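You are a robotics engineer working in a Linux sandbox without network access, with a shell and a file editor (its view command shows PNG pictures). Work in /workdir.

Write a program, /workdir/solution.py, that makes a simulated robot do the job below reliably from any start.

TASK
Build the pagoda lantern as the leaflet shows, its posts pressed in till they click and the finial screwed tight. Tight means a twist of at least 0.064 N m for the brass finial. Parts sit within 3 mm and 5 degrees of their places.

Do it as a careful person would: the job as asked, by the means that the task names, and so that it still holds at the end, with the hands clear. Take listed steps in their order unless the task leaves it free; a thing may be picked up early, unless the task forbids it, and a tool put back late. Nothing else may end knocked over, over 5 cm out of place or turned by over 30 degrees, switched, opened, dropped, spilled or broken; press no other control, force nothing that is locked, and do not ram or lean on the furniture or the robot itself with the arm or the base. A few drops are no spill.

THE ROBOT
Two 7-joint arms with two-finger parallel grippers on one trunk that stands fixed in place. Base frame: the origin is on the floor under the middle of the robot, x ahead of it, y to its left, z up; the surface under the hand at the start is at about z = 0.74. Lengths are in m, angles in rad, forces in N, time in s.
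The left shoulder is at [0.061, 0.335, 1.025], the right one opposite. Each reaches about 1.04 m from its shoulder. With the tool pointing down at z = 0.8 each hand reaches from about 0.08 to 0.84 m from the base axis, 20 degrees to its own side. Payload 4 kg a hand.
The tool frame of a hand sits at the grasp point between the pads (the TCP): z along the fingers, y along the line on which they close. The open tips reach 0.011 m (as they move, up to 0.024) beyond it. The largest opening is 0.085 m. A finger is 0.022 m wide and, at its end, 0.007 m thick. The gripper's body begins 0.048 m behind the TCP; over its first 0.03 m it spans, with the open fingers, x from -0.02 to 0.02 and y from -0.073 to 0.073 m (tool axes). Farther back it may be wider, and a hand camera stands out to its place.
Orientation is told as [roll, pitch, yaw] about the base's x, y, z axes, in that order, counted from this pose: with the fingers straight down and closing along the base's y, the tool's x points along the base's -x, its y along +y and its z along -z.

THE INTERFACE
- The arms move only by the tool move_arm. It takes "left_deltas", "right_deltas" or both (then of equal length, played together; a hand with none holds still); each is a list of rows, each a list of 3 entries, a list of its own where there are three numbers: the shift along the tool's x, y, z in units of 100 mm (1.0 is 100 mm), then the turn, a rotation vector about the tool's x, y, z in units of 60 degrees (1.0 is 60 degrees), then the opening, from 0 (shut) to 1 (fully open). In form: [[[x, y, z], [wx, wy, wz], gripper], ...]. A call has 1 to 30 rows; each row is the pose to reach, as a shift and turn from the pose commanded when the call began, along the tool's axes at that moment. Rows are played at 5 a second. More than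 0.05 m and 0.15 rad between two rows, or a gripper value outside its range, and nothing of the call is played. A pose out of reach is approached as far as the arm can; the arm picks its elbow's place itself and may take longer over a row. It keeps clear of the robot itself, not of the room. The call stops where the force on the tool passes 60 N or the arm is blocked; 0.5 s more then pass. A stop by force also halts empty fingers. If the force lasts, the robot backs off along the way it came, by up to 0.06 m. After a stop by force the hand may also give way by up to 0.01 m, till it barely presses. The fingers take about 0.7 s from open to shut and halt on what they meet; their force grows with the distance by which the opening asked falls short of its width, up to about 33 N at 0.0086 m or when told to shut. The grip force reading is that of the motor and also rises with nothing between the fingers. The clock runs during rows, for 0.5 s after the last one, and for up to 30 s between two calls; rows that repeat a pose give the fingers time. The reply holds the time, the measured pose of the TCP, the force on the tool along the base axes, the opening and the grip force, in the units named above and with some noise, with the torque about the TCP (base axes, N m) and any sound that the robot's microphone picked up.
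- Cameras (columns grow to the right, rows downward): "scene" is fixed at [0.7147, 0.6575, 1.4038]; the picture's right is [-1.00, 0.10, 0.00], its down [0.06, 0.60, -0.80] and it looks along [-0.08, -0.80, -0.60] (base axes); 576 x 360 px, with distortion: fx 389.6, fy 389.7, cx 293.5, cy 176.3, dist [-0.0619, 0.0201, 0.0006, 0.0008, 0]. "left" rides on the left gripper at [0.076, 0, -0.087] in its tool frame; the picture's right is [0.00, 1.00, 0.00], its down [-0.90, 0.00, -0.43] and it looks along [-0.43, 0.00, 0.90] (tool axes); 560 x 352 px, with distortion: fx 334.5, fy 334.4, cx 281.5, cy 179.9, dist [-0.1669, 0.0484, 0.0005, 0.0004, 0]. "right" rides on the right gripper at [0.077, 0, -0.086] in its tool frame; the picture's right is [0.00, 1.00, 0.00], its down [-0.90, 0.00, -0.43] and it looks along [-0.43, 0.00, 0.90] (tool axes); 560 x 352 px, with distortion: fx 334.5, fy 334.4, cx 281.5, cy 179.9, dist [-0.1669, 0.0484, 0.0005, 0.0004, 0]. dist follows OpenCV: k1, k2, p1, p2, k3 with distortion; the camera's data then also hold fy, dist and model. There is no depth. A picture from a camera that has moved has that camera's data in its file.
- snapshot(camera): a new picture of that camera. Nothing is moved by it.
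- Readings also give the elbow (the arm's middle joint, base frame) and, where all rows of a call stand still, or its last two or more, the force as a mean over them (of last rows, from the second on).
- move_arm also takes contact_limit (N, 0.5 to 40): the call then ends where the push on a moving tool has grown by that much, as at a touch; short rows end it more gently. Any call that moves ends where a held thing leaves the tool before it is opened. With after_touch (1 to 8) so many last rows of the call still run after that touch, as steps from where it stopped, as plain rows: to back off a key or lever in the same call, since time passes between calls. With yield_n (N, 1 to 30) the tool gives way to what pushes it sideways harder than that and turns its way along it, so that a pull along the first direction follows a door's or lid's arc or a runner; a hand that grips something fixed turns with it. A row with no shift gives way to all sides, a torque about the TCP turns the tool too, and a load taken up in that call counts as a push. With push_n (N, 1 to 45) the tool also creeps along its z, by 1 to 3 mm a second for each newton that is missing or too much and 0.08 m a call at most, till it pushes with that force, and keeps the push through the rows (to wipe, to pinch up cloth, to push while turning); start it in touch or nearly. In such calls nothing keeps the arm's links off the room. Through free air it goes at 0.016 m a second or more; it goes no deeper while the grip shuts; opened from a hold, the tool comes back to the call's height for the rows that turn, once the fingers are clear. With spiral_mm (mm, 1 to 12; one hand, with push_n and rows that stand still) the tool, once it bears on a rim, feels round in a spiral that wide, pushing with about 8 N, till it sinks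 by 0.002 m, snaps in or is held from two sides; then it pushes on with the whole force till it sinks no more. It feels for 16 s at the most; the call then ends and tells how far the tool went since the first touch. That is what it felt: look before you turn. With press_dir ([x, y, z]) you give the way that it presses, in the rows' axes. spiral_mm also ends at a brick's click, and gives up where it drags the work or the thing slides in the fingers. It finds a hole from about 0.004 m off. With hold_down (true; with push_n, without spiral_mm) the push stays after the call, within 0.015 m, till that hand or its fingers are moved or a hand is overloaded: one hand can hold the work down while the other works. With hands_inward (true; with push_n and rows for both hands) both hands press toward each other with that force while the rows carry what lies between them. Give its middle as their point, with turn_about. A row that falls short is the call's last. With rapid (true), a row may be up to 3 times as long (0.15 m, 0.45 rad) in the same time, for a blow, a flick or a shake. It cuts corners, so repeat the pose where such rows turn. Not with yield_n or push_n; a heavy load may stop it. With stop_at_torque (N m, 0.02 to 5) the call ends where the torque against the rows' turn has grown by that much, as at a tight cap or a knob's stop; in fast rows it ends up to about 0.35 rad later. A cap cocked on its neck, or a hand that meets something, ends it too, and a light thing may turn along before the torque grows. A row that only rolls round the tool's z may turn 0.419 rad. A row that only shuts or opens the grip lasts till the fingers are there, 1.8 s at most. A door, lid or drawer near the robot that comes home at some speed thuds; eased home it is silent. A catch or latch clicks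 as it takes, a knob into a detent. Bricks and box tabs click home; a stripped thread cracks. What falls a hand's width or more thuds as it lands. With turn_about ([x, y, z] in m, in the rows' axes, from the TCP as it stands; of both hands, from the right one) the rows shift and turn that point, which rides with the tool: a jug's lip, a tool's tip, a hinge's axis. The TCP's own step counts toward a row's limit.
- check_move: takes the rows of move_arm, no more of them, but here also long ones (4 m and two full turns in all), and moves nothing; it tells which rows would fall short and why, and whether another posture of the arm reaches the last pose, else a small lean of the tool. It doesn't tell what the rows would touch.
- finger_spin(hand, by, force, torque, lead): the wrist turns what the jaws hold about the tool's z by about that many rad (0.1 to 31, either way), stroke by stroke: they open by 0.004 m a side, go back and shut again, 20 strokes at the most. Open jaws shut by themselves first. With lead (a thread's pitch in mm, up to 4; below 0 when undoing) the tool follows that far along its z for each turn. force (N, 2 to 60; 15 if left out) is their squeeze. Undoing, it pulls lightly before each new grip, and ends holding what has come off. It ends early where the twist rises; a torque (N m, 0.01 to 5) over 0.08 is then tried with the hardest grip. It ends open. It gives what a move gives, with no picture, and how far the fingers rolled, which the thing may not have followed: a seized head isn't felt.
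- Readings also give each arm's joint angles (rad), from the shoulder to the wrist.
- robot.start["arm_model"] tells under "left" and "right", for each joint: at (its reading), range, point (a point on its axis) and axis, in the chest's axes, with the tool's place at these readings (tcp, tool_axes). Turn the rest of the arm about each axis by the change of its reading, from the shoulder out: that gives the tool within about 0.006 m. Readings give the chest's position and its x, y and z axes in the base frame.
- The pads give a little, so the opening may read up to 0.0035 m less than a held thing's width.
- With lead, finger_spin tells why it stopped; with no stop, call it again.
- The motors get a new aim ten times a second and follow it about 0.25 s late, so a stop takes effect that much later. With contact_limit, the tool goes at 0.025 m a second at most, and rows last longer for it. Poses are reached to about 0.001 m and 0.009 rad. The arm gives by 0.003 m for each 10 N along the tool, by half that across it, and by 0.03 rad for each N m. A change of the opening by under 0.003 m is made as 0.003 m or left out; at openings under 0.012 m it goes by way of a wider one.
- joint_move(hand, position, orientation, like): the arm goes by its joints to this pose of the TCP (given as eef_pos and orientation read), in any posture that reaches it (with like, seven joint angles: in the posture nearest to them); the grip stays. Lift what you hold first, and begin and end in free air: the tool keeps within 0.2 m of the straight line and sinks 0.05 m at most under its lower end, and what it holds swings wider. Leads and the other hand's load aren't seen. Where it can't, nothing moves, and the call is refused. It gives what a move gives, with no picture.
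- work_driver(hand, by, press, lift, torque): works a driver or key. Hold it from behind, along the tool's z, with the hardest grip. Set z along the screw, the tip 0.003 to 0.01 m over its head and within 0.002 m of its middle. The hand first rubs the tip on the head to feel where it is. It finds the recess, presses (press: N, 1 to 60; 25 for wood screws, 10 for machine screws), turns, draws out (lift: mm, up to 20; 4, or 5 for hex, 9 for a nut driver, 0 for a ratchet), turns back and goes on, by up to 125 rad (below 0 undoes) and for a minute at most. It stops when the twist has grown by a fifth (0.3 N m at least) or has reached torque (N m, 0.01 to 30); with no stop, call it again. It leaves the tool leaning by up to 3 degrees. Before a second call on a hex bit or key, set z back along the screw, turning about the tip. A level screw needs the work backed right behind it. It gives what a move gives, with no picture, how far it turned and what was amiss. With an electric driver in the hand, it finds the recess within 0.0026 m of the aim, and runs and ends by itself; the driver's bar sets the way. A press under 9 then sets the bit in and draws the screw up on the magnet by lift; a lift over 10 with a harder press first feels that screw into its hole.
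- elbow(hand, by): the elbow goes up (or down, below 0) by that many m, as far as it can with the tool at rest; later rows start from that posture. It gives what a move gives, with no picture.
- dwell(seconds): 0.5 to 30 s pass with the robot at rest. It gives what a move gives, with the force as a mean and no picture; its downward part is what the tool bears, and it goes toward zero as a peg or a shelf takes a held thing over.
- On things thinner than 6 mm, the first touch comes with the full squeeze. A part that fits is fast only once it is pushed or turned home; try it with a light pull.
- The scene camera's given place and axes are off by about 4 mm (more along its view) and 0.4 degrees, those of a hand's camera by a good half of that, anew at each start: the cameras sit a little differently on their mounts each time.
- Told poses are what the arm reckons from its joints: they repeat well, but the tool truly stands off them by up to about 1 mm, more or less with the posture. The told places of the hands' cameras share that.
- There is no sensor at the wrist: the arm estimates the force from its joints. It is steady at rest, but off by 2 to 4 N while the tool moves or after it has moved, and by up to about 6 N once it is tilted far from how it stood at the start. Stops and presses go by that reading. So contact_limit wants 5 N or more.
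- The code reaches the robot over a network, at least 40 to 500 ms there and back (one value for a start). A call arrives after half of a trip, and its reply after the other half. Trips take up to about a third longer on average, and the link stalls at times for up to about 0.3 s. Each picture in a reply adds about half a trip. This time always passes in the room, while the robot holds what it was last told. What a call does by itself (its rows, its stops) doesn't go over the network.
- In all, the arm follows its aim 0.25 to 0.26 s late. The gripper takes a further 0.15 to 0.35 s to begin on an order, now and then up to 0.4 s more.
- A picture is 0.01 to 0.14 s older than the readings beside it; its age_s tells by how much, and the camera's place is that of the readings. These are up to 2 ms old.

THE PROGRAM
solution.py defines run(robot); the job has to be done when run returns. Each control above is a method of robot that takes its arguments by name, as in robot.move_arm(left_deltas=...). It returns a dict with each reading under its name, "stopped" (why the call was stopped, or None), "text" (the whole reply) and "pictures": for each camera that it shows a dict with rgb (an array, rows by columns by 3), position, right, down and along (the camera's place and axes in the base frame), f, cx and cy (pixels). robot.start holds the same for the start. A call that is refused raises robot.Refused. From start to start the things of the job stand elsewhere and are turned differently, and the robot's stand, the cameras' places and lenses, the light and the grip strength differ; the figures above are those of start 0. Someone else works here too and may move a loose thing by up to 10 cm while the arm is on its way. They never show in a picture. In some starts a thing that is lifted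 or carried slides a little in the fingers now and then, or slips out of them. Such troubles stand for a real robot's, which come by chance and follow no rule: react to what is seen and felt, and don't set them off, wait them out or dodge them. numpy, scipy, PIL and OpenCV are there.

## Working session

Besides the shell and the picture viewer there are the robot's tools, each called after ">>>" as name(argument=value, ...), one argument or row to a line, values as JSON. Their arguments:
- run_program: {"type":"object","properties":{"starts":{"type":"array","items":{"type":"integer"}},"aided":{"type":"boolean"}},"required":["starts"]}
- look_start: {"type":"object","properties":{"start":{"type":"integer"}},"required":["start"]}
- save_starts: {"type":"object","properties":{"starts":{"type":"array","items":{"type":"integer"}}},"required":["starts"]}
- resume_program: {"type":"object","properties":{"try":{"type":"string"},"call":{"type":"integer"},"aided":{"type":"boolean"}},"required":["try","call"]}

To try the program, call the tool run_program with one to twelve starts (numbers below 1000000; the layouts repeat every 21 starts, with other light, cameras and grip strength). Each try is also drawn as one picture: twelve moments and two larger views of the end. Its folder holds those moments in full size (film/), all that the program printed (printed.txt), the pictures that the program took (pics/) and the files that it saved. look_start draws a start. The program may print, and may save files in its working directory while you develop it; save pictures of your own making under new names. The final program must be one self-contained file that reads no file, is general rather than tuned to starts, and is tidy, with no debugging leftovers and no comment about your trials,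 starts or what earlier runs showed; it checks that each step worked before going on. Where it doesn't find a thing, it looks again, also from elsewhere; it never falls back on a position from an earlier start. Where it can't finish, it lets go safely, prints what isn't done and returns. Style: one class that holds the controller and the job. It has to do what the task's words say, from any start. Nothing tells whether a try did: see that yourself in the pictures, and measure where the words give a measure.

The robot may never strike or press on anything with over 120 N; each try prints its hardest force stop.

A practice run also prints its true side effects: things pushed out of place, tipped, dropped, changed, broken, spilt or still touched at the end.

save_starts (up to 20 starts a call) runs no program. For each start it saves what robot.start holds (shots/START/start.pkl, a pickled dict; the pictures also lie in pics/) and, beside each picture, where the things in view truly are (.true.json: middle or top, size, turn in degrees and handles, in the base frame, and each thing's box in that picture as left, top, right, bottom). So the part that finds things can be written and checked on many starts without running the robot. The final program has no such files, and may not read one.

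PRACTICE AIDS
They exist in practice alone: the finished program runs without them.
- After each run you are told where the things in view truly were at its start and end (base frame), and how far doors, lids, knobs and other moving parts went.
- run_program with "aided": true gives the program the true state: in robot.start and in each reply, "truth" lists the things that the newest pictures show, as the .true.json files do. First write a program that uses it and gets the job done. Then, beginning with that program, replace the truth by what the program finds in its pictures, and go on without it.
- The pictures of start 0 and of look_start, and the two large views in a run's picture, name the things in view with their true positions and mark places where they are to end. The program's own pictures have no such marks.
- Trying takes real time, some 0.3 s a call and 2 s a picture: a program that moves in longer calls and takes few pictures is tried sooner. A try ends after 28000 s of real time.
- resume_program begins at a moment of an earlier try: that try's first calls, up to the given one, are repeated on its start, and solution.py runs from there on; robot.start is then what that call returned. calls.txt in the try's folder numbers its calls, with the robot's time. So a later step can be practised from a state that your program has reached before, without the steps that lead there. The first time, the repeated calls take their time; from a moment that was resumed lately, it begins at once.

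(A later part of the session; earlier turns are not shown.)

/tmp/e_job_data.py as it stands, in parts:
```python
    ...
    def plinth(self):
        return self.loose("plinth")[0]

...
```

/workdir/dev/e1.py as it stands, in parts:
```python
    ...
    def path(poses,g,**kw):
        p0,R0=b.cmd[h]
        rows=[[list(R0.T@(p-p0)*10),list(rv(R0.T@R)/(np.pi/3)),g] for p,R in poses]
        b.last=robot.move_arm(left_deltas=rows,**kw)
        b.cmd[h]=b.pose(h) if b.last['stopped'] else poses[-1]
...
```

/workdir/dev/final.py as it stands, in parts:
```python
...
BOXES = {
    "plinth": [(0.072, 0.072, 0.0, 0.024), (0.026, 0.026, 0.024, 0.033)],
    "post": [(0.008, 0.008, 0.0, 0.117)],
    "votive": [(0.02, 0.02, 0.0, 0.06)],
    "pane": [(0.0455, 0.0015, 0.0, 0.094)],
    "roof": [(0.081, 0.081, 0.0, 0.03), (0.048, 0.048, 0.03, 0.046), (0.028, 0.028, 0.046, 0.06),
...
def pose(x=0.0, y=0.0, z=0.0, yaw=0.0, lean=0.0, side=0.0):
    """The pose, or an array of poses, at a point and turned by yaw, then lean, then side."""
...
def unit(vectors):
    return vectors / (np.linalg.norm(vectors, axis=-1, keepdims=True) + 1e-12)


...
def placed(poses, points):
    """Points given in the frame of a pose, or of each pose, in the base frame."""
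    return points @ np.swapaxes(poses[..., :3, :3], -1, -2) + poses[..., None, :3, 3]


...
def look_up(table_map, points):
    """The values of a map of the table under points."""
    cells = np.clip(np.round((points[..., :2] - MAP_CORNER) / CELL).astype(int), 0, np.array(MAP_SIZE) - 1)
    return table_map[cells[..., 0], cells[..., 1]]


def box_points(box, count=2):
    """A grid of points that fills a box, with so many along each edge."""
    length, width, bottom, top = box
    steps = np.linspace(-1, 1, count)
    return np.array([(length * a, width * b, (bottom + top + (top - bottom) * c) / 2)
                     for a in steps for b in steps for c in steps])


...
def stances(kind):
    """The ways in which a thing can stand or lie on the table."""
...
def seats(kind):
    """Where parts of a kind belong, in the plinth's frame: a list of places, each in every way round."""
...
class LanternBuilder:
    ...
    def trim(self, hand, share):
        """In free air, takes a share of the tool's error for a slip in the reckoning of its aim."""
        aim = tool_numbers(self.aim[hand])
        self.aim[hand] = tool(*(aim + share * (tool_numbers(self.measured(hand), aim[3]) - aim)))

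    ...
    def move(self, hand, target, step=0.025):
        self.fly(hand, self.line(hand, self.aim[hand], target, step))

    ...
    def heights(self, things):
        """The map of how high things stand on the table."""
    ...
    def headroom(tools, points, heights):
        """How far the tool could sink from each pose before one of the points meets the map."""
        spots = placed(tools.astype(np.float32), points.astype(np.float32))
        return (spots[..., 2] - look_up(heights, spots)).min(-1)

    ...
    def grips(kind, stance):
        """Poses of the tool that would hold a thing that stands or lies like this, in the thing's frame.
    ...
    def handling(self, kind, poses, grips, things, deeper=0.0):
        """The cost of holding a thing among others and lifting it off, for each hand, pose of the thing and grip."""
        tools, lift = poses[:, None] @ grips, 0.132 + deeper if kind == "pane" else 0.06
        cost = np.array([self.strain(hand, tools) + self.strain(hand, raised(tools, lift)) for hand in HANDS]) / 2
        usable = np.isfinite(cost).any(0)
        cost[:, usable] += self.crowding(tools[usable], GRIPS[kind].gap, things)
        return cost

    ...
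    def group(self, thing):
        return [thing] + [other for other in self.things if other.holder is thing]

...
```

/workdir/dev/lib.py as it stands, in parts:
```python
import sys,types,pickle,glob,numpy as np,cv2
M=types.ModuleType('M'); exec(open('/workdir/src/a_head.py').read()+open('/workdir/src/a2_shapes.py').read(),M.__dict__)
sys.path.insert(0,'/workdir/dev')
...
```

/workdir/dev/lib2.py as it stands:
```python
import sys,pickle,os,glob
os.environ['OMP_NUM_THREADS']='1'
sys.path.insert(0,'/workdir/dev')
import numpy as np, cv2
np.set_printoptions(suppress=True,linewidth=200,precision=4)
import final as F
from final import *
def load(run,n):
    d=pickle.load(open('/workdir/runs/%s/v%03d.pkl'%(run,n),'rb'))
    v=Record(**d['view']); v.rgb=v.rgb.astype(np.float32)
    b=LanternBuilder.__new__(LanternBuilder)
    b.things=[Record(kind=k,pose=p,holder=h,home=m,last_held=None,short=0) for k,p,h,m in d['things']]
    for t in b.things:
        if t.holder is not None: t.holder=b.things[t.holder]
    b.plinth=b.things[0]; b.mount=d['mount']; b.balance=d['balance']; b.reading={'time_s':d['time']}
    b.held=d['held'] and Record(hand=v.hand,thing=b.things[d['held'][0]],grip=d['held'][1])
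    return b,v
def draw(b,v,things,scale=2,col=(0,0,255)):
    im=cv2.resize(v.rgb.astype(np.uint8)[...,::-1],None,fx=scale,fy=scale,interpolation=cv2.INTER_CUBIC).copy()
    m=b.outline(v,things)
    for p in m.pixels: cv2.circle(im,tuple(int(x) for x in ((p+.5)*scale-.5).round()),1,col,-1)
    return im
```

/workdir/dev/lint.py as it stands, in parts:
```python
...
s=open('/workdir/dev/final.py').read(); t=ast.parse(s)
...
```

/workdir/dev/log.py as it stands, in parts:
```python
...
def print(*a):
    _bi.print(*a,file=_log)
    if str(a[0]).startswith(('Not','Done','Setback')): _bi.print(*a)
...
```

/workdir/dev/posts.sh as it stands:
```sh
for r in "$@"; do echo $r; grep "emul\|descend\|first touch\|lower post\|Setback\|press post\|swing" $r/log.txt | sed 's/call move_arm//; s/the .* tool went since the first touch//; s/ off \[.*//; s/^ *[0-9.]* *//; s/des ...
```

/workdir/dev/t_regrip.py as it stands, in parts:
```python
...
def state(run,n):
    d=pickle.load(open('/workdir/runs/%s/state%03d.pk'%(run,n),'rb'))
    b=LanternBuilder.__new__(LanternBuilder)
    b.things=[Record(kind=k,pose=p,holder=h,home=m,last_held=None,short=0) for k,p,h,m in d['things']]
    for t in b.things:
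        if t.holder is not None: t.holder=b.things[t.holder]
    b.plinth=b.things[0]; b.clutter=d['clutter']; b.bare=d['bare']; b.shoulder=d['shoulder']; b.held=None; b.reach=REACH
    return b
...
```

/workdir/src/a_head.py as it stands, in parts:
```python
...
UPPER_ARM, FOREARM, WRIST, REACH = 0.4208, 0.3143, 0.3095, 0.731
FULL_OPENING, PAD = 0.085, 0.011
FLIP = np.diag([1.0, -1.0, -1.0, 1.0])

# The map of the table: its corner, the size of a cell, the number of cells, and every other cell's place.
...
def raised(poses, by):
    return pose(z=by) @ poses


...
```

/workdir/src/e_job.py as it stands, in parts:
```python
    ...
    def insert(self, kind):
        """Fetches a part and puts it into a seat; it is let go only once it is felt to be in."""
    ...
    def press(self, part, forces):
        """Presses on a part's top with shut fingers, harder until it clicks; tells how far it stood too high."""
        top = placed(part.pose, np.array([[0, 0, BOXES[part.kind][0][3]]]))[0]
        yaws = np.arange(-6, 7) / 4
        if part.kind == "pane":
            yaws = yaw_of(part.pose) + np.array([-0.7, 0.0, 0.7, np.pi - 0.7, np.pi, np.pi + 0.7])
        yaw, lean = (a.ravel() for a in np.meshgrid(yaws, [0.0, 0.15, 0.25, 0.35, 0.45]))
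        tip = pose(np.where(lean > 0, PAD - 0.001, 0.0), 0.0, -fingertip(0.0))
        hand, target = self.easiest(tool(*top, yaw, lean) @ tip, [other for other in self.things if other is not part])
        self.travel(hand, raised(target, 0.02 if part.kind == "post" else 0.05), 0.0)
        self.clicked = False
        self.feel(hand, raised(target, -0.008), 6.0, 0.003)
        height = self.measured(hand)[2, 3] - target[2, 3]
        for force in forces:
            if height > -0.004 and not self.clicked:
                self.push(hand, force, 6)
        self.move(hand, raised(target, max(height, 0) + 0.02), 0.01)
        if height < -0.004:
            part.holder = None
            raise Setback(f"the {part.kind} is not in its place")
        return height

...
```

>>> run_program(
  starts=[69,70,74],
  aided=true,
)

```text
start 69: the program ran to its end; ended at 475 s after 188 calls; force stops 0; side effects: none; picture: runs/030_start69/film.png
truly, at the start (base frame, m): lantern plinth middle [0.632, 0.126, 0.756], turned -93.0 degrees; fretwork pane middle [0.589, 0.402, 0.793], turned 1.0 degrees; fretwork pane middle [0.59, 0.352, 0.793], turned 1.0 degrees; fretwork pane middle [0.591, 0.302, 0.793], turned 1.0 degrees; fretwork pane middle [0.592, 0.252, 0.793], turned 1.0 degrees; pink votive middle [0.779, 0.292, 0.77], turned -7.0 degrees; pagoda roof middle [0.775, -0.102, 0.784], turned -86.0 degrees; grooved post middle [0.573, -0.097, 0.808], turned -103.0 degrees; grooved post middle [0.559, -0.156, 0.808], turned -103.0 degrees; grooved post middle [0.618, -0.169, 0.808], turned -103.0 degrees; grooved post middle [0.632, -0.111, 0.808], turned -103.0 degrees; brass finial middle [0.515, 0.197, 0.754], turned 123.0 degrees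; pane block middle [0.591, 0.327, 0.753], turned -89.0 degrees; post block middle [0.596, -0.133, 0.751], turned -103.0 degrees; drip pan middle [0.61, -0.288, 0.765], turned -90.0 degrees; drip pan middle [0.61, -0.375, 0.765], turned -90.0 degrees
truly, at the end (base frame, m): lantern plinth middle [0.632, 0.127, 0.756], turned -93.0 degrees; fretwork pane middle [0.589, 0.402, 0.793], turned 1.0 degrees; fretwork pane middle [0.59, 0.352, 0.793], turned 1.0 degrees; fretwork pane middle [0.591, 0.302, 0.793], turned 1.0 degrees; fretwork pane middle [0.592, 0.252, 0.793], turned 1.0 degrees; pink votive middle [0.779, 0.292, 0.77], turned -7.0 degrees; pagoda roof middle [0.775, -0.102, 0.784], turned -86.0 degrees; grooved post middle [0.58, 0.079, 0.811], turned -93.0 degrees; grooved post middle [0.585, 0.179, 0.811], turned -93.0 degrees; grooved post middle [0.684, 0.174, 0.811], turned -92.0 degrees; grooved post middle [0.679, 0.074, 0.811], turned -93.0 degrees; brass finial middle [0.754, 0.385, 0.76], turned 113.0 degrees; pane block middle [0.591, 0.327, 0.753], turned -89.0 degrees; drip pan middle [0.61, -0.462, 0.765], turned -90.0 degrees; drip pan middle [0.61, -0.375, 0.765], turned -90.0 degrees; drip pan middle [0.688, -0.419, 0.765], turned -90.0 degrees

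start 70: the program ran to its end; ended at 532 s after 180 calls; force stops 0; side effects: none; picture: runs/030_start70/film.png
truly, at the start (base frame, m): lantern plinth middle [0.676, 0.069, 0.756], turned -84.0 degrees; fretwork pane middle [0.613, 0.348, 0.793], turned -8.0 degrees; fretwork pane middle [0.606, 0.298, 0.793], turned -8.0 degrees; fretwork pane middle [0.599, 0.249, 0.793], turned -8.0 degrees; fretwork pane middle [0.592, 0.199, 0.793], turned -8.0 degrees; pink votive middle [0.717, 0.296, 0.77], turned 146.0 degrees; pagoda roof middle [0.743, -0.141, 0.784], turned -78.0 degrees; grooved post middle [0.538, -0.167, 0.808], turned -87.0 degrees; grooved post middle [0.541, -0.227, 0.808], turned -87.0 degrees; grooved post middle [0.601, -0.224, 0.808], turned -87.0 degrees; grooved post middle [0.598, -0.164, 0.808], turned -87.0 degrees; brass finial middle [0.79, 0.242, 0.754], turned -110.0 degrees; pane block middle [0.603, 0.274, 0.753], turned -98.0 degrees; post block middle [0.569, -0.196, 0.751], turned -87.0 degrees; drip pan middle [0.61, -0.338, 0.765], turned -90.0 degrees; drip pan middle [0.61, -0.425, 0.765], turned -90.0 degrees
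truly, at the end (base frame, m): lantern plinth middle [0.676, 0.069, 0.756], turned -84.0 degrees; fretwork pane middle [0.613, 0.348, 0.793], turned -8.0 degrees; fretwork pane middle [0.606, 0.298, 0.793], turned -8.0 degrees; fretwork pane middle [0.599, 0.249, 0.793], turned -8.0 degrees; fretwork pane middle [0.592, 0.199, 0.793], turned -8.0 degrees; pink votive middle [0.717, 0.296, 0.77], turned 146.0 degrees; pagoda roof middle [0.743, -0.141, 0.784], turned -78.0 degrees; grooved post middle [0.678, -0.05, 0.748], turned 22.0 degrees; grooved post middle [0.541, -0.227, 0.808], turned -87.0 degrees; grooved post middle [0.601, -0.224, 0.808], turned -87.0 degrees; grooved post middle [0.598, -0.164, 0.808], turned -87.0 degrees; brass finial middle [0.545, -0.005, 0.754], turned 137.0 degrees; drip pan middle [0.61, -0.425, 0.765], turned -90.0 degrees; drip pan middle [0.61, -0.512, 0.765], turned -90.0 degrees; drip pan middle [0.61, -0.338, 0.765], turned -90.0 degrees; drip pan middle [0.688, -0.469, 0.765], turned -90.0 degrees
Setback: the post slipped out of the fingers
Setback: the hands can't bring the post to its place
Setback: the hands can't bring the post to its place
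Setback: the hands can't bring the post to its place
Setback: the hands can't bring the post to its place
Setback: the hands can't bring the post to its place
Setback: the hands can't bring the post to its place
Not done: roof, votive, finial, post, post, post, post, pane, pane, pane, pane

start 74: the program ran to its end; ended at 453 s after 182 calls; force stops 0; side effects: lant post1 is still touched; picture: runs/030_start74/film.png
truly, at the start (base frame, m): lantern plinth middle [0.642, 0.024, 0.756], turned -91.0 degrees; fretwork pane middle [0.636, 0.293, 0.793], turned 7.0 degrees; fretwork pane middle [0.642, 0.244, 0.793], turned 7.0 degrees; fretwork pane middle [0.648, 0.194, 0.793], turned 7.0 degrees; fretwork pane middle [0.654, 0.144, 0.793], turned 7.0 degrees; pink votive middle [0.837, 0.073, 0.77], turned 19.0 degrees; pagoda roof middle [0.815, -0.126, 0.784], turned -93.0 degrees; grooved post middle [0.587, -0.186, 0.808], turned -89.0 degrees; grooved post middle [0.588, -0.246, 0.808], turned -89.0 degrees; grooved post middle [0.648, -0.245, 0.808], turned -89.0 degrees; grooved post middle [0.647, -0.185, 0.808], turned -89.0 degrees; brass finial middle [0.764, 0.174, 0.754], turned -116.0 degrees; post block middle [0.618, -0.215, 0.751], turned -89.0 degrees; drip pan middle [0.66, -0.388, 0.765], turned -90.0 degrees; pane block middle [0.645, 0.219, 0.753], turned -83.0 degrees; drip pan middle [0.66, -0.475, 0.765], turned -90.0 degrees
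truly, at the end (base frame, m): lantern plinth middle [0.642, 0.025, 0.756], turned -91.0 degrees; fretwork pane middle [0.636, 0.293, 0.793], turned 7.0 degrees; fretwork pane middle [0.642, 0.244, 0.793], turned 7.0 degrees; fretwork pane middle [0.648, 0.194, 0.793], turned 7.0 degrees; fretwork pane middle [0.654, 0.144, 0.793], turned 7.0 degrees; pink votive middle [0.837, 0.073, 0.77], turned 19.0 degrees; pagoda roof middle [0.815, -0.126, 0.784], turned -93.0 degrees; grooved post middle [0.692, 0.074, 0.811], turned -1.0 degrees; grooved post middle [0.691, -0.026, 0.811], turned -92.0 degrees; grooved post middle [0.592, 0.075, 0.811], turned -90.0 degrees; grooved post middle [0.591, -0.025, 0.811], turned -91.0 degrees; brass finial middle [0.764, 0.174, 0.754], turned -116.0 degrees; post block middle [0.617, -0.215, 0.751], turned -89.0 degrees; pane block middle [0.645, 0.219, 0.753], turned -83.0 degrees; drip pan middle [0.66, -0.475, 0.765], turned -90.0 degrees; drip pan middle [0.66, -0.388, 0.765], turned -90.0 degrees
```

```bash
cd /workdir; bash dev/posts.sh runs/030_*
```

```text
runs/030_start69
d -0.0 | 
emulated offset 0.005 0 | d 11.0 | [': [-0.0064, 0.0016, -0.014]', 'heard: snap' | =-3.1 | 
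emulated offset -0.005 0 | d 11.2 | [': [-0.0053, 0.0022, -0.0018]'] | =9.4 | d -2.0 | =-2.0 | swing foot [-5.6 1.4 -0.1] tilt 1.0 err [ 6.5 -1.2 0. ] tilt 2 -> err [ 1.8 0. -0.1] tilt 2 | d 10.9 | [': [0.0049, 0.0018, -0.0025]'] | =8.1 | d -2.6 | =-2.6 | swing foot [-13. 2.3 0.9] tilt 8.3 err [ 5.8 -0.7 0.1] tilt 8 -> err [1.3 0.1 0.4] tilt 8 | d 1.0 | =1.0 | press post height -0.0 True | 
emulated offset 0.008 0.0 | d 11.0 | [': [-0.0052, 0.0026, -0.0018]'] | =9.2 | d -1.9 | =-1.9 | swing foot [ 6.3 -1.8 0.2] tilt 1.2 err [-5.6 2.5 0. ] tilt 2 -> err [1.7 0.4 0.2] tilt 2 | d 0.9 | =0.9 | press post height -0.2 True | 
emulated offset -0.0035 0.0015 | d 12.5 | [': [0.0037, -0.0055, -0.0019]'] | =10.3 | d -0.8 | =-0.8 | swing foot [-16.1 5.3 0.5] tilt 8.4 err [ 8.3 -3.2 -0.8] tilt 8 -> err [ 0.8 0.4 -1. ] tilt 8 | d 9.1 | =-0.1 | press post height -0.1 True | 
runs/030_start70
d 1.2 | 
emulated offset 0.0 0.0035 | Setback: the post slipped out of the fingers | Setback: the hands can't bring the post to its place | Setback: the hands can't bring the post to its place | Setback: the hands can't bring the post to its place | Setback: the hands can't bring the post to its place | Setback: the hands can't bring the post to its place | Setback: the hands can't bring the post to its place | 
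runs/030_start74

emulated offset 0.005 0 | d 11.5 | [': [-0.0057, 0.0047, -0.0132]' | =-1.8 | press post height -0.0 True | 
emulated offset -0.005 0 | d 11.2 | [': [-0.0017, -0.005, -0.0017]'] | =9.5 | d -1.6 | =-1.6 | swing foot [-7.2 0.1 -0.1] tilt 3.0 err [5.6 0.3 0.1] tilt 1 -> err [ 1.3 0.4 -0.1] tilt 1 | d 8.8 | =0.5 | press post height 0.1 True | 
emulated offset 0.008 0.0 | d 10.8 | [': [-0.0055, 0.0022, -0.0017]'] | =9.0 | d -2.0 | =-2.0 | swing foot [8. 0.2 0. ] tilt 0.3 err [-8.4 0.3 0.2] tilt 0 -> err [-0.4 0.5 0.2] tilt 0 | d 0.6 | =0.6 | press post height -0.0 True | 
emulated offset -0.0035 0.0015 | d 10.7 | [': [-0.0054, 0.0026, -0.0017]'] | =9.2 | d -1.8 | =-1.8 | swing foot [-3.8 1.2 0. ] tilt 0.2 err [ 4.2 -0.7 -0.6] tilt 1 -> err [ 0.4 0.5 -0.6] tilt 1 | d 9.0 | =-0.3 | press post height 0.1 True | 
```

```bash
cd /workdir; tail -22 runs/030_start70/log.txt | cut -c1-150; ls runs/030_start70/*.pk; cat dev/t_regrip.py | head -20; cat > /tmp/t1.py <<'E'
import sys; sys.path.insert(0,'/workdir/dev')
from lib2 import *
import glob
run='030_start70'
N=len(glob.glob('/workdir/runs/%s/v*.pkl'%run))
ims=[]
for n in range(N-7,N+1):
    b,v=load(run,n)
    ims.append(v.rgb.astype(np.uint8)[...,::-1])
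cv2.imwrite('/workdir/view/t1.png',np.vstack([np.hstack(ims[i:i+2]) for i in (0,4)]))
E
python3 /tmp/t1.py
```

```text
 449.9   fit v64 roof q 0.85 d [ 0. -0.  0.] err [-0.8  0.3  0.5] tilt 0
 449.9   fit v64 post block q 0.84 d [0.1 0.1 0. ] err [0.3 0.6 0. ] tilt 0
 449.9   fit v64 pane block q 0.74 d [-0.  -0.2  0. ] err [-1.  -1.2 -0. ] tilt 0
 449.9   fit v64 votive q 0.79 d [-0.3 -0.4  0. ] err [-0.2 -0.6 -0. ] tilt 0
 449.9   fit v64 finial q 0.86 d [ 0.  -0.1 -0. ] err [-0.3 -0.3 -0.7] tilt 82
 449.9   fit v64 post q 0.91 d [-0.3 -0.  -0. ] err [-1.1 -0.9  0.4] tilt 90
 449.9 map_table cpu 164
 449.9 bring_plinth_into_reach [0.676 0.069 0.74 ] -1.47 cpu 183
 449.9 put_aside post -> False [ 0.624 -0.075  0.748] up -0.00
Setback: the hands can't bring the post to its place
 505.3   fit v72 plinth q 0.88 d [ 0.1 -0.1  0. ] err [-0.2 -0.5  0.5] tilt 0
 505.3   fit v72 roof q 0.90 d [-0.2 -0.1  0. ] err [-1.   0.2  0.5] tilt 0
 505.3   fit v72 post block q 0.86 d [-0.2 -0.1  0. ] err [0.1 0.5 0. ] tilt 0
 505.3   fit v72 pane block q 0.69 d [-0.  -0.1  0. ] err [-1.  -1.3 -0. ] tilt 0
 505.3   fit v72 votive q 0.78 d [-0.1  0.1  0. ] err [-0.3 -0.5 -0. ] tilt 0
 505.3   fit v72 finial q 0.89 d [-0.2 -0.1 -0. ] err [-0.4 -0.4 -0.7] tilt 82
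 505.3   fit v72 post q 0.92 d [ 0.1 -0.1 -0. ] err [-1.1 -1.   0.4] tilt 90
 505.3 map_table cpu 190
 505.3 bring_plinth_into_reach [0.676 0.068 0.74 ] -1.47 cpu 207
 505.3 put_aside post -> False [ 0.624 -0.075  0.748] up -0.00
Setback: the hands can't bring the post to its place
Not done: roof, votive, finial, post, post, post, post, pane, pane, pane, pane
runs/030_start70/state016.pk
runs/030_start70/state032.pk
runs/030_start70/state040.pk
runs/030_start70/state048.pk
runs/030_start70/state056.pk
runs/030_start70/state064.pk
runs/030_start70/state072.pk
from lib2 import *
import time
def state(run,n):
    d=pickle.load(open('/workdir/runs/%s/state%03d.pk'%(run,n),'rb'))
    b=LanternBuilder.__new__(LanternBuilder)
    b.things=[Record(kind=k,pose=p,holder=h,home=m,last_held=None,short=0) for k,p,h,m in d['things']]
    for t in b.things:
        if t.holder is not None: t.holder=b.things[t.holder]
    b.plinth=b.things[0]; b.clutter=d['clutter']; b.bare=d['bare']; b.shoulder=d['shoulder']; b.held=None; b.reach=REACH
    return b
CASES=[(43,38),(43,54),(44,41),(46,42),(47,41),(47,62),(48,38),(49,32)]
if __name__=='__main__':
  ims=[]
  for s,n in CASES:
    b=state('024_start%d'%s,n)
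    st=[p for p in b.loose('post',b.things) if p.holder is None][0]
    others=[o for o in b.things if o is not st]
    t0=time.time()
    grips=b.grips('post',st.pose)
    tk=b.handling('post',st.pose[None],grips,others)
```

View /workdir/view/t1.png

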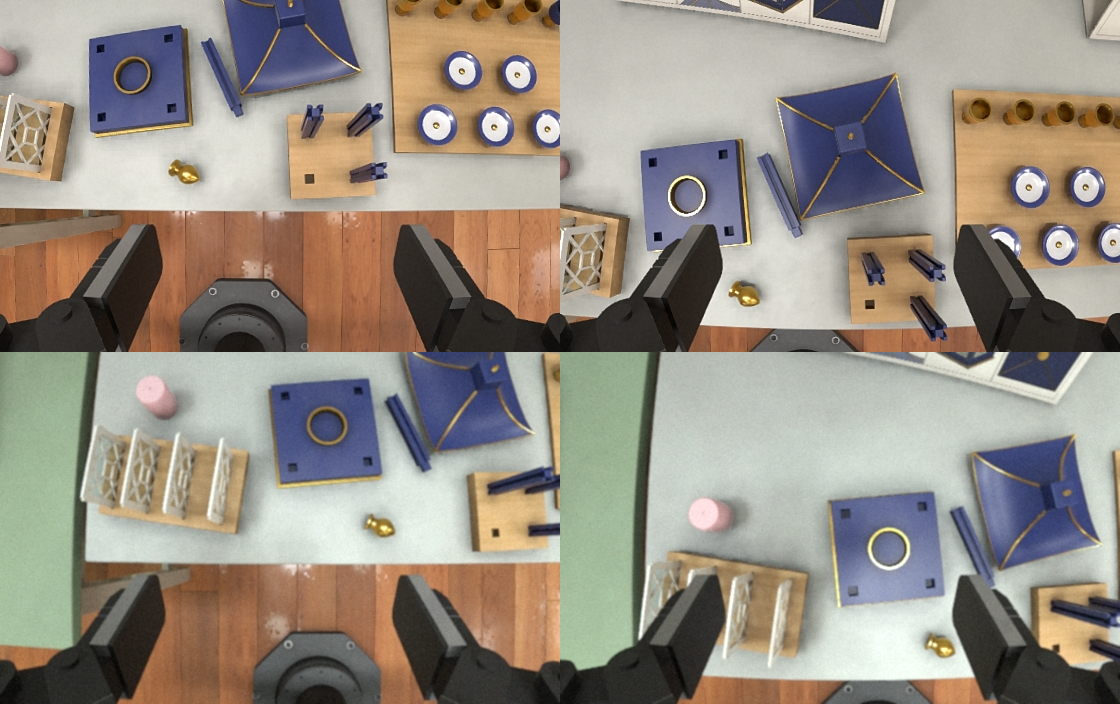

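```bash
cd /workdir; for r in runs/02[0367]_* runs/029_* runs/030_*; do s=$(grep "slipped\|pin_down\|Not done\|can't bring" $r/log.txt | sed 's/^ *[0-9.]* *//; s/Setback: the //; s/ out of the fingers//; s/ err.*//' | uniq | awk '/pin_down/{if(p){p=0;print}else p=1;next}{print}' | head -7 | tr '\n' '|' | cut -c1-260); [ -n "$s" ] && echo "${r#runs/} $s"; done
```

```text
020_start11 post slipped|
020_start12 votive slipped|
020_start3 pane slipped|
020_start8 post slipped|hands can't bring the post to its place|Not done: roof, votive, finial, post, pane, pane, pane, pane|
023_start16 pane slipped|roof slipped|
023_start39 finial slipped|pane slipped|
023_start40 votive slipped|
026_start54 post slipped|pane slipped|Not done: roof, finial, pane|
026_start55 votive slipped|pin_down votive 0.69 up 1.00 [0.751 0.114 0.77 ]|
026_start56 hands can't bring the pane to its place|Not done: roof, finial, pane|
026_start60 finial slipped|pin_down finial 0.94 up -0.58 [ 0.738 -0.202  0.754]|pin_down finial 0.96 up 0.10 [ 0.718 -0.378  0.754]|
026_start65 post slipped|
027_start67 post slipped|pane slipped|
027_start68 finial slipped|
027_start71 pin_down post 0.95 up 0.01 [ 0.585 -0.305  0.77 ]|
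027_start78 post slipped|votive slipped|pin_down votive 0.64 up 1.00 [0.758 0.296 0.77 ]|
029_start69 pin_down post 0.05 up 1.00 [0.582 0.132 0.75 ]|pin_down post 0.90 up 0.34 [0.634 0.167 0.77 ]|Not done: roof, votive, finial, post, post, post, pane, pane, pane, pane|
029_start70 finial slipped|pin_down finial 0.94 up -0.59 [0.805 0.254 0.753]|pin_down post 0.89 up -0.01 [ 0.795 -0.008  0.748]|post slipped|pin_down post 0.92 up 0.00 [ 0.541 -0.232  0.77 ]|pin_down post 0.39 up -0.98 [ 0.838 -0.078  0.984]|pin_down post 0.34 up -0.79 [ 
029_start74 pin_down post 0.93 up -0.01 [ 0.588 -0.185  0.771]|
030_start70 post slipped|pin_down post 0.88 up -0.00 [ 0.677 -0.051  0.748]|hands can't bring the post to its place|Not done: roof, votive, finial, post, post, post, post, pane, pane, pane, pane|
```

```bash
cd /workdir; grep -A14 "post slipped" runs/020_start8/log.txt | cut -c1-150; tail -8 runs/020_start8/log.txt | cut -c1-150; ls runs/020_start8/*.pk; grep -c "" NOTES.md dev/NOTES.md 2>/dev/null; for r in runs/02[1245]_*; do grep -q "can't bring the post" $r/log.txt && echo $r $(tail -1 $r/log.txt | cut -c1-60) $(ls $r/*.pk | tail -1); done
```

```text
Setback: the post slipped out of the fingers
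 220.6   fit v31 plinth q 0.89 d [ 0.4  0.3 -0. ] err [0.6 0.7 0.5] tilt 0
 220.6   fit v31 roof q 0.91 d [0.1 0.  0. ] err [-0.4  0.6  0.5] tilt 0
 220.6   fit v31 post block q 0.90 d [-0.5 -0.6  0. ] err [-0.2  0.4 -0. ] tilt 0
 220.6   fit v31 pane block q 0.89 d [ 0.1 -0.1  0. ] err [ 0.3  1.3 -0. ] tilt 0
 220.6   fit v31 votive q 0.86 d [0.  0.1 0. ] err [0.9 1.  0. ] tilt 0
 220.6   fit v31 finial q 0.99 d [ 0.   0.1 -0. ] err [ 0.   0.1 -0. ] tilt 0
 220.6   fit v31 post q 0.47 d [ 1.3 -2.5  0. ] err [ -0.3   0.4 -13.1] tilt 74
 220.6   fit v31 post q 0.44 d [-3.3  1.6  0. ] err [  0.1   2.7 -13.1] tilt 74
 220.6   fit v31 post q 0.31 d [22.2 -3.7  0. ] err [ 19.2 120.3  37.5] tilt 74
 220.6   fit v31 post q 0.76 d [-1.2 -3.5  0. ] err [ 65.3  30.  -60.1] tilt 0
 220.6 map_table cpu 42
 220.6 bring_plinth_into_reach [ 0.712 -0.022  0.74 ] 1.25 cpu 54
 249.8   fit v32 post block q 0.97 d [-0.5 -0.6  0. ] err [-0.7 -0.2 -0. ] tilt 0
 249.8   fit v32 post q 0.98 d [-0.1 -0.1  0. ] err [-0.5  0.   0.5] tilt 0
--
Setback: the post slipped out of the fingers
 292.0   fit v41 plinth q 0.89 d [-0.1  0.  -0. ] err [0.4 0.7 0.5] tilt 0
 292.0   fit v41 roof q 0.89 d [-0.  -0.1  0. ] err [-0.4  0.6  0.5] tilt 0
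 292.0   fit v41 post block q 0.92 d [0.1 0.4 0. ] err [-0.6  0.2 -0. ] tilt 0
 292.0   fit v41 pane block q 0.85 d [-0.3 -0.3  0. ] err [-0.   0.9 -0. ] tilt 0
 292.0   fit v41 votive q 0.88 d [-0.2 -0.1  0. ] err [0.7 0.9 0. ] tilt 0
 292.0   fit v41 finial q 0.98 d [-0.1  0.1  0. ] err [-0.1  0.2 -0. ] tilt 0
 292.0   fit v41 post q 0.88 d [-0.2  0.7 -0. ] err [ 0.3 -0.3 -0.5] tilt 0
 292.0   fit v41 post q 0.95 d [-0.1 -5.4  0. ] err [ 66.   23.6 -61.1] tilt 0
 292.0 map_table cpu 62
 292.0 bring_plinth_into_reach [ 0.711 -0.022  0.74 ] 1.25 cpu 73
 319.9   fit v42 post q 0.94 d [-0.8 -0.4  0. ] err [-0.5 -0.7 -0.5] tilt 0
 325.7   fit v43 post q 0.62 d [-0.7 -1.  -0. ] err [-0.8 -0.1 -1.1] tilt 0
 325.7 take post right True cost 2.4 [0.629, -0.265, 0.861, 1.473, 0.5, -0.0] op 0.0159 cpu 77
 330.7   fit v44 plinth q 0.88 d [-0.  -0.4 -0. ] err [0.4 0.2 0.5] tilt 0
 941.5   fit v139 pane block q 0.85 d [0.2 0.1 0. ] err [ 0.6  1.3 -0. ] tilt 0
 941.5   fit v139 votive q 0.83 d [ 0.   0.1 -0. ] err [ 0.8  0.8 -0. ] tilt 0
 941.5   fit v139 finial q 0.98 d [-0.2  0.2  0. ] err [-0.1  0.2 -0. ] tilt 0
 941.5   fit v139 post q 0.78 d [0.  0.7 0. ] err [   3.1 -208.5  -63.1] tilt 0
 941.5 map_table cpu 170
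 941.5 put_aside post -> False [ 0.805 -0.296  0.748] up 0.00
Setback: the hands can't bring the post to its place
Not done: roof, votive, finial, post, pane, pane, pane, pane
runs/020_start8/state016.pk
runs/020_start8/state031.pk
runs/020_start8/state041.pk
runs/020_start8/state059.pk
runs/020_start8/state067.pk
runs/020_start8/state075.pk
runs/020_start8/state083.pk
runs/020_start8/state091.pk
runs/020_start8/state099.pk
runs/020_start8/state107.pk
runs/020_start8/state115.pk
runs/020_start8/state123.pk
runs/020_start8/state131.pk
runs/020_start8/state139.pk
NOTES.md:28
runs/024_start43 Not done: roof, votive, finial, post, post, pane, pane, pane runs/024_start43/state086.pk
runs/024_start44 Not done: roof, votive, finial, post, pane, pane, pane, pane runs/024_start44/state081.pk
runs/024_start46 Not done: roof, votive, finial, post, pane, pane, pane, pane runs/024_start46/state096.pk
runs/024_start47 Not done: roof, votive, finial, post, post, pane, pane, pane runs/024_start47/state102.pk
runs/024_start48 Not done: roof, votive, finial, post, pane, pane, pane, pane runs/024_start48/state089.pk
runs/024_start49 Not done: roof, votive, finial, post, pane, pane, pane, pane runs/024_start49/state089.pk
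```

```bash
cd /workdir; cat > dev/t_mc.py <<'E'
from t_regrip import *
import collections
rng=np.random.default_rng(int(sys.argv[1])); tot=collections.Counter()
def free(b,post,where,others):
    return np.isfinite(b.handling('post',where[None],b.grips('post',where),others)).any()
for run in sorted(glob.glob('/workdir/runs/02[67]_*'))[int(sys.argv[1])::2]:
    b=state(os.path.basename(run),int(sorted(glob.glob(run+'/state*.pk'))[0][-6:-3]))
    posts=[t for t in b.things if t.kind=='post']; block=posts[0].holder; orig=[p.pose for p in posts]
    for trial in range(14):
        k=rng.integers(4); order=rng.permutation(4)
        for i,p in enumerate(posts): p.pose=b.plinth.pose@seats('post')[order[i]][0] if i<k else orig[i]
        post=posts[k]; others=[t for t in b.things if t is not post]; H=b.heights(others)
        a,z=orig[k][:2,3],(b.plinth.pose@seats('post')[order[k]][0])[:2,3]
        for _ in range(500):
            yaw=rng.uniform(0,6.28); c=a+rng.uniform()*(z-a)+rng.normal(size=2)*0.02+0.06*np.array([np.cos(yaw),np.sin(yaw)])
            w=pose(*c,0,yaw+np.pi)@stances('post')[1]; pts=box_points(BOXES['post'][0],9)
            if b.headroom(w,pts,H)>-0.002 and look_up(b.bare,placed(w,pts)).all(): break
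        else: continue
        post.pose=w; tot['n']+=1
        if free(b,post,w,others): tot['free']+=1; continue
        room=[o.kind for o in others if o.kind in('roof','votive','finial') and free(b,post,w,[t for t in others if t is not o])]
        along=unit(w[:2,2]); ok=None
        for shift in sorted(np.arange(-6,7)*0.02,key=abs)[1:]:
            path=pose(*np.outer(along,np.linspace(0,shift,8)))@w
            if (b.headroom(path,pts,H)>-0.002).all() and look_up(b.bare,placed(path[-1],pts)).all() and free(b,post,path[-1],others): ok=shift;break
        tot['room']+=bool(room); tot['drag']+=ok is not None; tot['either']+=bool(room) or ok is not None
        print(os.path.basename(run),k,c.round(3),room,ok,flush=True)
print(tot)
E
cd dev; (timeout 560 python3 t_mc.py 0 > /tmp/a.txt 2>&1 & timeout 560 python3 t_mc.py 1 > /tmp/b.txt 2>&1; wait); cat /tmp/a.txt /tmp/b.txt
```

```text
026_start54 2 [ 0.64  -0.079] [] -0.08
026_start54 1 [ 0.698 -0.066] [] None
026_start54 3 [ 0.621 -0.086] [] None
026_start54 1 [ 0.742 -0.054] [] None
026_start54 3 [ 0.739 -0.058] ['roof'] -0.02
026_start56 1 [ 0.568 -0.098] [] None
026_start56 0 [ 0.655 -0.06 ] ['roof'] None
026_start56 0 [ 0.693 -0.018] [] 0.04
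026_start58 2 [ 0.659 -0.174] [] 0.02
026_start65 0 [ 0.664 -0.11 ] [] 0.06
026_start65 1 [ 0.69  -0.125] [] None
026_start65 0 [ 0.684 -0.114] [] 0.04
026_start65 2 [ 0.566 -0.035] [] None
026_start65 1 [ 0.566 -0.155] [] -0.02
026_start65 1 [ 0.679 -0.116] [] 0.04
027_start67 1 [0.674 0.107] ['roof'] 0.02
027_start69 2 [0.599 0.039] [] 0.02
027_start69 1 [ 0.627 -0.071] [] None
027_start71 0 [ 0.732 -0.128] ['roof'] -0.08
027_start71 2 [ 0.687 -0.116] [] 0.04
027_start73 2 [ 0.573 -0.104] [] 0.02
027_start73 2 [ 0.599 -0.181] [] 0.04
027_start75 1 [ 0.69  -0.072] [] None
027_start75 1 [ 0.701 -0.073] [] None
027_start75 0 [0.633 0.108] [] 0.02
027_start75 2 [ 0.66  -0.075] [] 0.06
027_start75 3 [ 0.688 -0.068] [] -0.08
027_start75 0 [ 0.676 -0.074] [] None
027_start75 1 [ 0.702 -0.076] ['roof'] None
027_start75 2 [ 0.714 -0.111] [] None
027_start75 1 [ 0.633 -0.085] [] None
Counter({'n': 166, 'free': 135, 'either': 19, 'drag': 17, 'room': 5})
026_start55 3 [ 0.527 -0.343] [] 0.1
026_start55 1 [ 0.592 -0.275] [] 0.04
026_start55 2 [ 0.666 -0.346] [] -0.04
026_start57 0 [0.704 0.018] [] 0.04
026_start57 1 [0.59  0.067] [] -0.02
026_start57 3 [ 0.694 -0.004] ['roof'] -0.02
026_start57 2 [ 0.577 -0.039] [] None
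026_start59 1 [ 0.591 -0.109] [] 0.02
026_start59 3 [ 0.673 -0.104] [] -0.1
026_start59 3 [ 0.637 -0.105] [] -0.06
026_start59 2 [ 0.662 -0.112] [] None
026_start59 3 [ 0.614 -0.109] [] None
026_start59 3 [ 0.605 -0.114] [] None
026_start59 1 [ 0.67  -0.118] ['roof'] None
026_start59 2 [ 0.725 -0.118] ['roof'] None
026_start59 2 [ 0.625 -0.108] [] 0.06
026_start59 1 [ 0.67 -0.11] [] -0.1
026_start61 1 [ 0.633 -0.007] [] 0.02
026_start61 1 [0.808 0.02 ] ['roof'] -0.06
026_start61 3 [ 0.689 -0.009] [] -0.06
026_start61 2 [0.791 0.013] ['roof'] -0.02
026_start64 1 [ 0.526 -0.011] [] -0.04
026_start64 0 [ 0.621 -0.074] [] 0.1
026_start64 1 [ 0.664 -0.125] [] None
026_start64 0 [ 0.647 -0.074] [] 0.1
026_start64 3 [0.707 0.042] [] 0.02
026_start64 3 [ 0.65 -0.08] [] None
026_start64 3 [ 0.667 -0.134] [] None
026_start64 0 [ 0.662 -0.072] [] -0.1
027_start68 2 [ 0.627 -0.087] [] 0.02
027_start68 0 [ 0.661 -0.093] [] -0.02
027_start68 3 [0.609 0.044] [] 0.02
027_start68 3 [ 0.624 -0.03 ] [] 0.08
027_start68 3 [ 0.662 -0.089] [] -0.02
027_start70 0 [ 0.673 -0.047] ['roof'] 0.02
027_start72 1 [ 0.628 -0.092] [] -0.06
027_start72 2 [ 0.593 -0.088] [] -0.04
027_start72 2 [ 0.615 -0.089] [] 0.02
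027_start72 2 [ 0.62 -0.09] [] 0.02
027_start72 0 [ 0.622 -0.098] [] None
027_start72 1 [ 0.552 -0.114] [] None
027_start74 2 [ 0.62  -0.072] [] -0.02
027_start76 1 [ 0.593 -0.198] [] 0.02
Counter({'n': 168, 'free': 125, 'either': 34, 'drag': 32, 'room': 6})
```

```bash
cd /workdir; tail -12 runs/030_start74/log.txt | cut -c1-170; tail -8 runs/030_start74/q.txt; ls runs/030_start74/film
```

```text
 400.0 lower post short 9.2 [0.681, -0.021, 0.874, -0.028, 0.213, -0.012]
 408.1 descend short -1.8 off [-0.2  0.3]
 408.1 lower post short -1.8 [0.673, -0.012, 0.874, -0.03, 0.199, 0.007]
swing foot [-3.8  1.2  0. ] tilt 0.2 err [ 4.2 -0.7 -0.6] tilt 1 -> err [ 0.4  0.5 -0.6] tilt 1
 419.2   fit v34 plinth q 0.82 d [0.2 0.2 0. ] err [-0.3 -0.1  0.5] tilt 0
 426.3 descend short 9.0 off [ 0.5 -0.2]
 428.1 push 12 F [-1.8, -0.8, 8.7]
 428.1 lower post short -0.3 [0.69, -0.026, 0.863, -0.046, 0.202, -0.004]
 449.4 push 15 F [-0.6, 1.8, 15.1]
 451.3 call move_arm ['heard: snap']
 451.3 push 25 F [-6.8, 6.1, 25.1]
 452.6 press post height 0.1 True
right 436.4 -0.175 0.276 0.019 1.665 -0.052 1.004 0.216 0.5227 -0.4044 1.0122 0.0016 0.201 0.002 0.032 1.2 0.3 2.0
right 438.0 -0.284 0.248 0.045 1.658 -0.089 1.049 0.367 0.5019 -0.4538 1.0259 0.0016 0.201 0.002 0.032 -0.1 0.6 1.3
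left 442.7 0.387 0.735 -0.063 1.164 0.063 1.005 -0.056 0.6565 0.0657 0.9357 -0.4016 0.239 0.005 0.0 -0.2 2.5 1.5
left 444.6 0.49 0.958 -0.073 0.785 0.075 1.157 -0.051 0.6942 -0.0274 0.9138 -0.4956 0.244 0.004 0.0 0.2 2.7 3.2
left 447.5 0.483 0.96 -0.079 0.843 0.073 1.084 -0.042 0.6943 -0.0285 0.896 -0.5026 0.258 -0.005 0.0 -0.5 1.9 3.5
left 449.4 0.487 0.96 -0.075 0.846 0.077 1.07 -0.045 0.697 -0.0292 0.896 -0.5046 0.267 0.002 0.0 -0.6 1.8 15.1
left 451.3 0.487 0.958 -0.075 0.855 0.079 1.066 -0.047 0.695 -0.0283 0.8948 -0.5046 0.265 0.004 0.0 -6.8 6.1 25.1
left 452.6 0.482 0.972 -0.08 0.815 0.07 1.119 -0.038 0.6936 -0.0268 0.8947 -0.5026 0.237 -0.005 0.0 0.3 1.9 3.6
00_0s.png
01_22s.png
02_42s.png
03_69s.png
04_88s.png
05_138s.png
06_185s.png
07_230s.png
08_274s.png
09_326s.png
10_400s.png
11_453s.png
```

View /workdir/runs/030_start74/film.png

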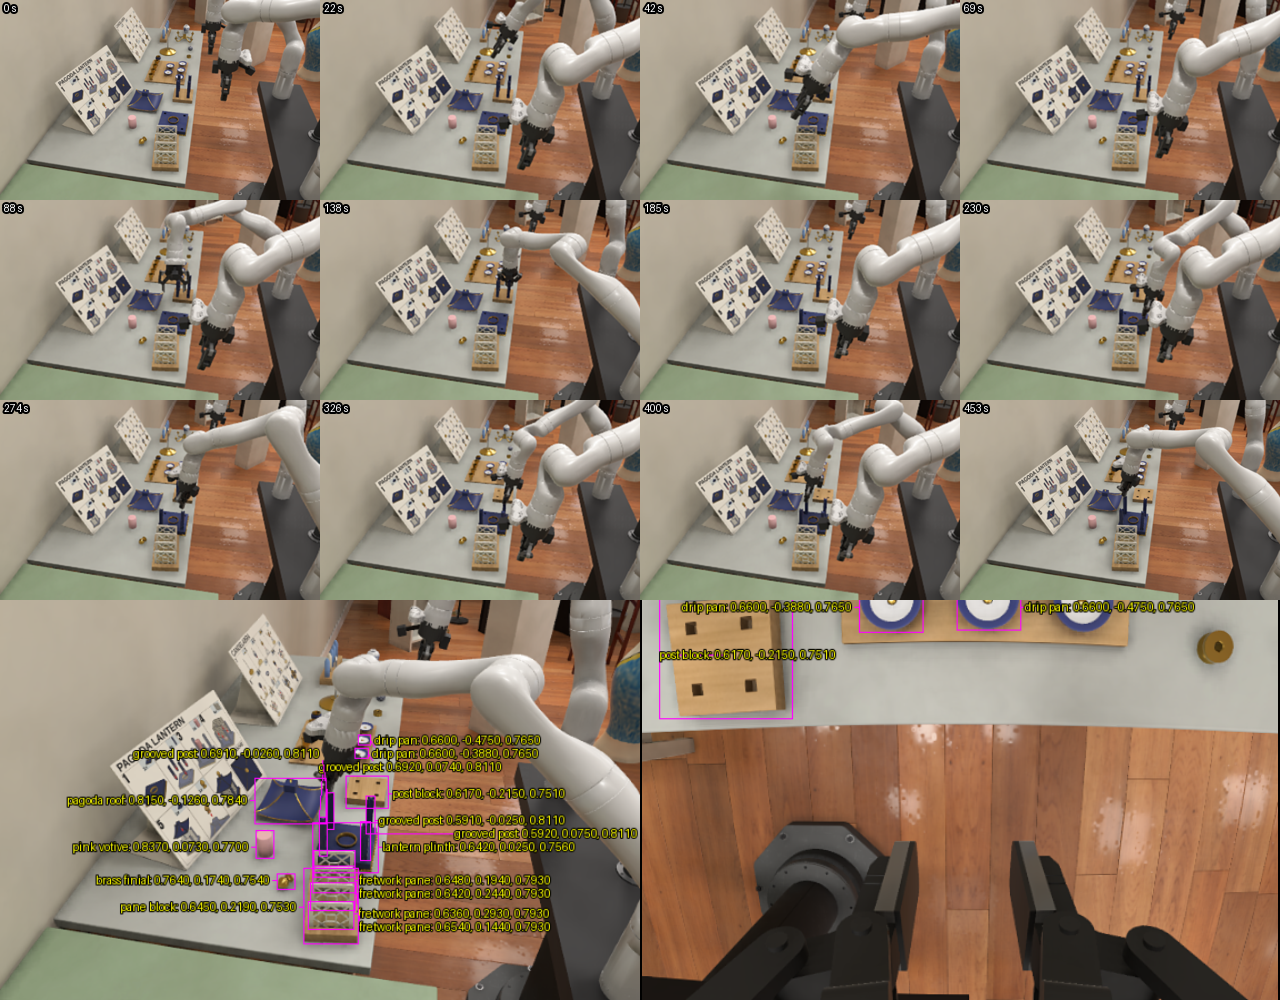

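```bash
cd /workdir; cat > /tmp/t4.py <<'E'
import glob,re,numpy as np
out=[]
for run in sorted(glob.glob('/workdir/runs/027_*')+glob.glob('/workdir/runs/030_*')):
    Q=[l.split() for l in open(run+'/q.txt')]
    for l in open(run+'/log.txt'):
        m=re.match(r'\s*([\d.]+) press (\w+)',l)
        if m:
            i=[k for k,q in enumerate(Q) if abs(float(q[1])-float(m.group(1)))<0.06][-1]
            nxt=[q for q in Q[i+1:i+3]]
            out.append((round((float(Q[i][11])-float(Q[i-1][11]))*1e3,1),float(Q[i-1][-1]),round((float(Q[i-1][11])-float(Q[i-2][11]))*1e3,1)))
out=np.array(sorted(out)); print(out.T.round(1).tolist())
E
python3 /tmp/t4.py
```

```text
[[-0.5, -0.1, -0.1, -0.1, -0.1, -0.1, -0.1, -0.1, 0.1, 0.1, 0.2, 0.2, 0.3, 0.3, 0.4, 0.5, 0.8, 0.9, 1.0, 1.2, 2.0, 2.3, 2.8, 2.9, 3.3, 3.9, 7.2, 7.6, 7.7, 8.0, 8.5, 8.6, 9.2, 9.3, 9.5, 9.7, 9.8, 9.9, 10.2, 10.3, 10.4, 10.8, 11.0, 11.3, 11.3, 12.5, 13.3, 13.6, 14.3, 14.4, 15.8, 16.5, 17.4, 21.2], [25.6, 24.4, 24.7, 24.9, 25.0, 25.1, 25.1, 25.4, 24.4, 24.6, 24.7, 24.7, 25.4, 25.5, 23.6, 26.1, 24.6, 25.2, 24.9, 25.2, 25.4, 25.9, 26.1, 25.1, 25.3, 25.6, 14.5, 14.3, 14.3, 15.9, 15.0, 14.6, 13.9, 14.9, 14.9, 15.1, 15.4, 14.4, 14.6, 15.5, 15.3, 13.8, 14.1, 15.6, 15.6, 14.7, 8.4, 6.8, 8.5, 14.8, 7.5, 7.8, 8.4, -1.6], [-1.0, -0.9, -0.9, -0.6, -1.0, -1.2, -0.8, -0.9, -1.2, -1.0, -1.4, -1.3, -1.2, -0.9, -1.0, -0.9, -1.2, -1.3, -1.2, -0.9, -0.9, -1.0, -1.2, -1.1, -1.2, -0.9, -0.9, -1.1, -1.2, -1.3, -1.1, -1.4, -1.3, -0.8, -1.2, -1.3, -1.3, -1.2, -1.4, -1.2, -1.3, -1.2, -1.3, -1.7, -1.3, -1.4, -0.2, -0.3, -0.4, -1.4, -0.4, -0.2, -0.3, -20.0]]
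```

```bash
cd /workdir; python3 - <<'E'
p='src/e_job.py'; s=open(p).read()
a='''        self.move(hand, raised(target, max(height, 0) + 0.02), 0.01)
'''
b='''        give = GIVE * abs(self.reading[hand + "_contact_force"][2])
        self.move(hand, raised(target, max(height, 0) + give + 0.02), 0.01)
        self.trim(hand, 1.0)
'''
assert a in s; open(p,'w').write(s.replace(a,b))
p='src/a_head.py'; s=open(p).read()
a='''FULL_OPENING, PAD = 0.085, 0.011
'''
b='''FULL_OPENING, PAD = 0.085, 0.011
GIVE = 0.0008  # how far the arm's aim lies beyond the tool for each N of a push
'''
assert a in s; open(p,'w').write(s.replace(a,b))
E
dev/mk.sh dev/log.py; python3 dev/lint.py | head -5
```

```text
1494 solution.py
unused run 1424
unused __init__ 349
unused local free_seats {'self'}
unused local matches {'score'}
no docstring: ['wrap', 'unit', 'raised', 'distance', 'yaw_of', 'upright', 'middle', 'run', 'thing', '__init__', 'measured', 'bearing', 'nearest_hand', 'move', 'rest_pose', 'rest', 'camera', 'group', 'put', 'views_round', 'shortfall', 'active_hand', 'undone', 'spread', 'usable', 'seen', 'scores', 'grip', 'least_lean', 'turn', 'errors']
```

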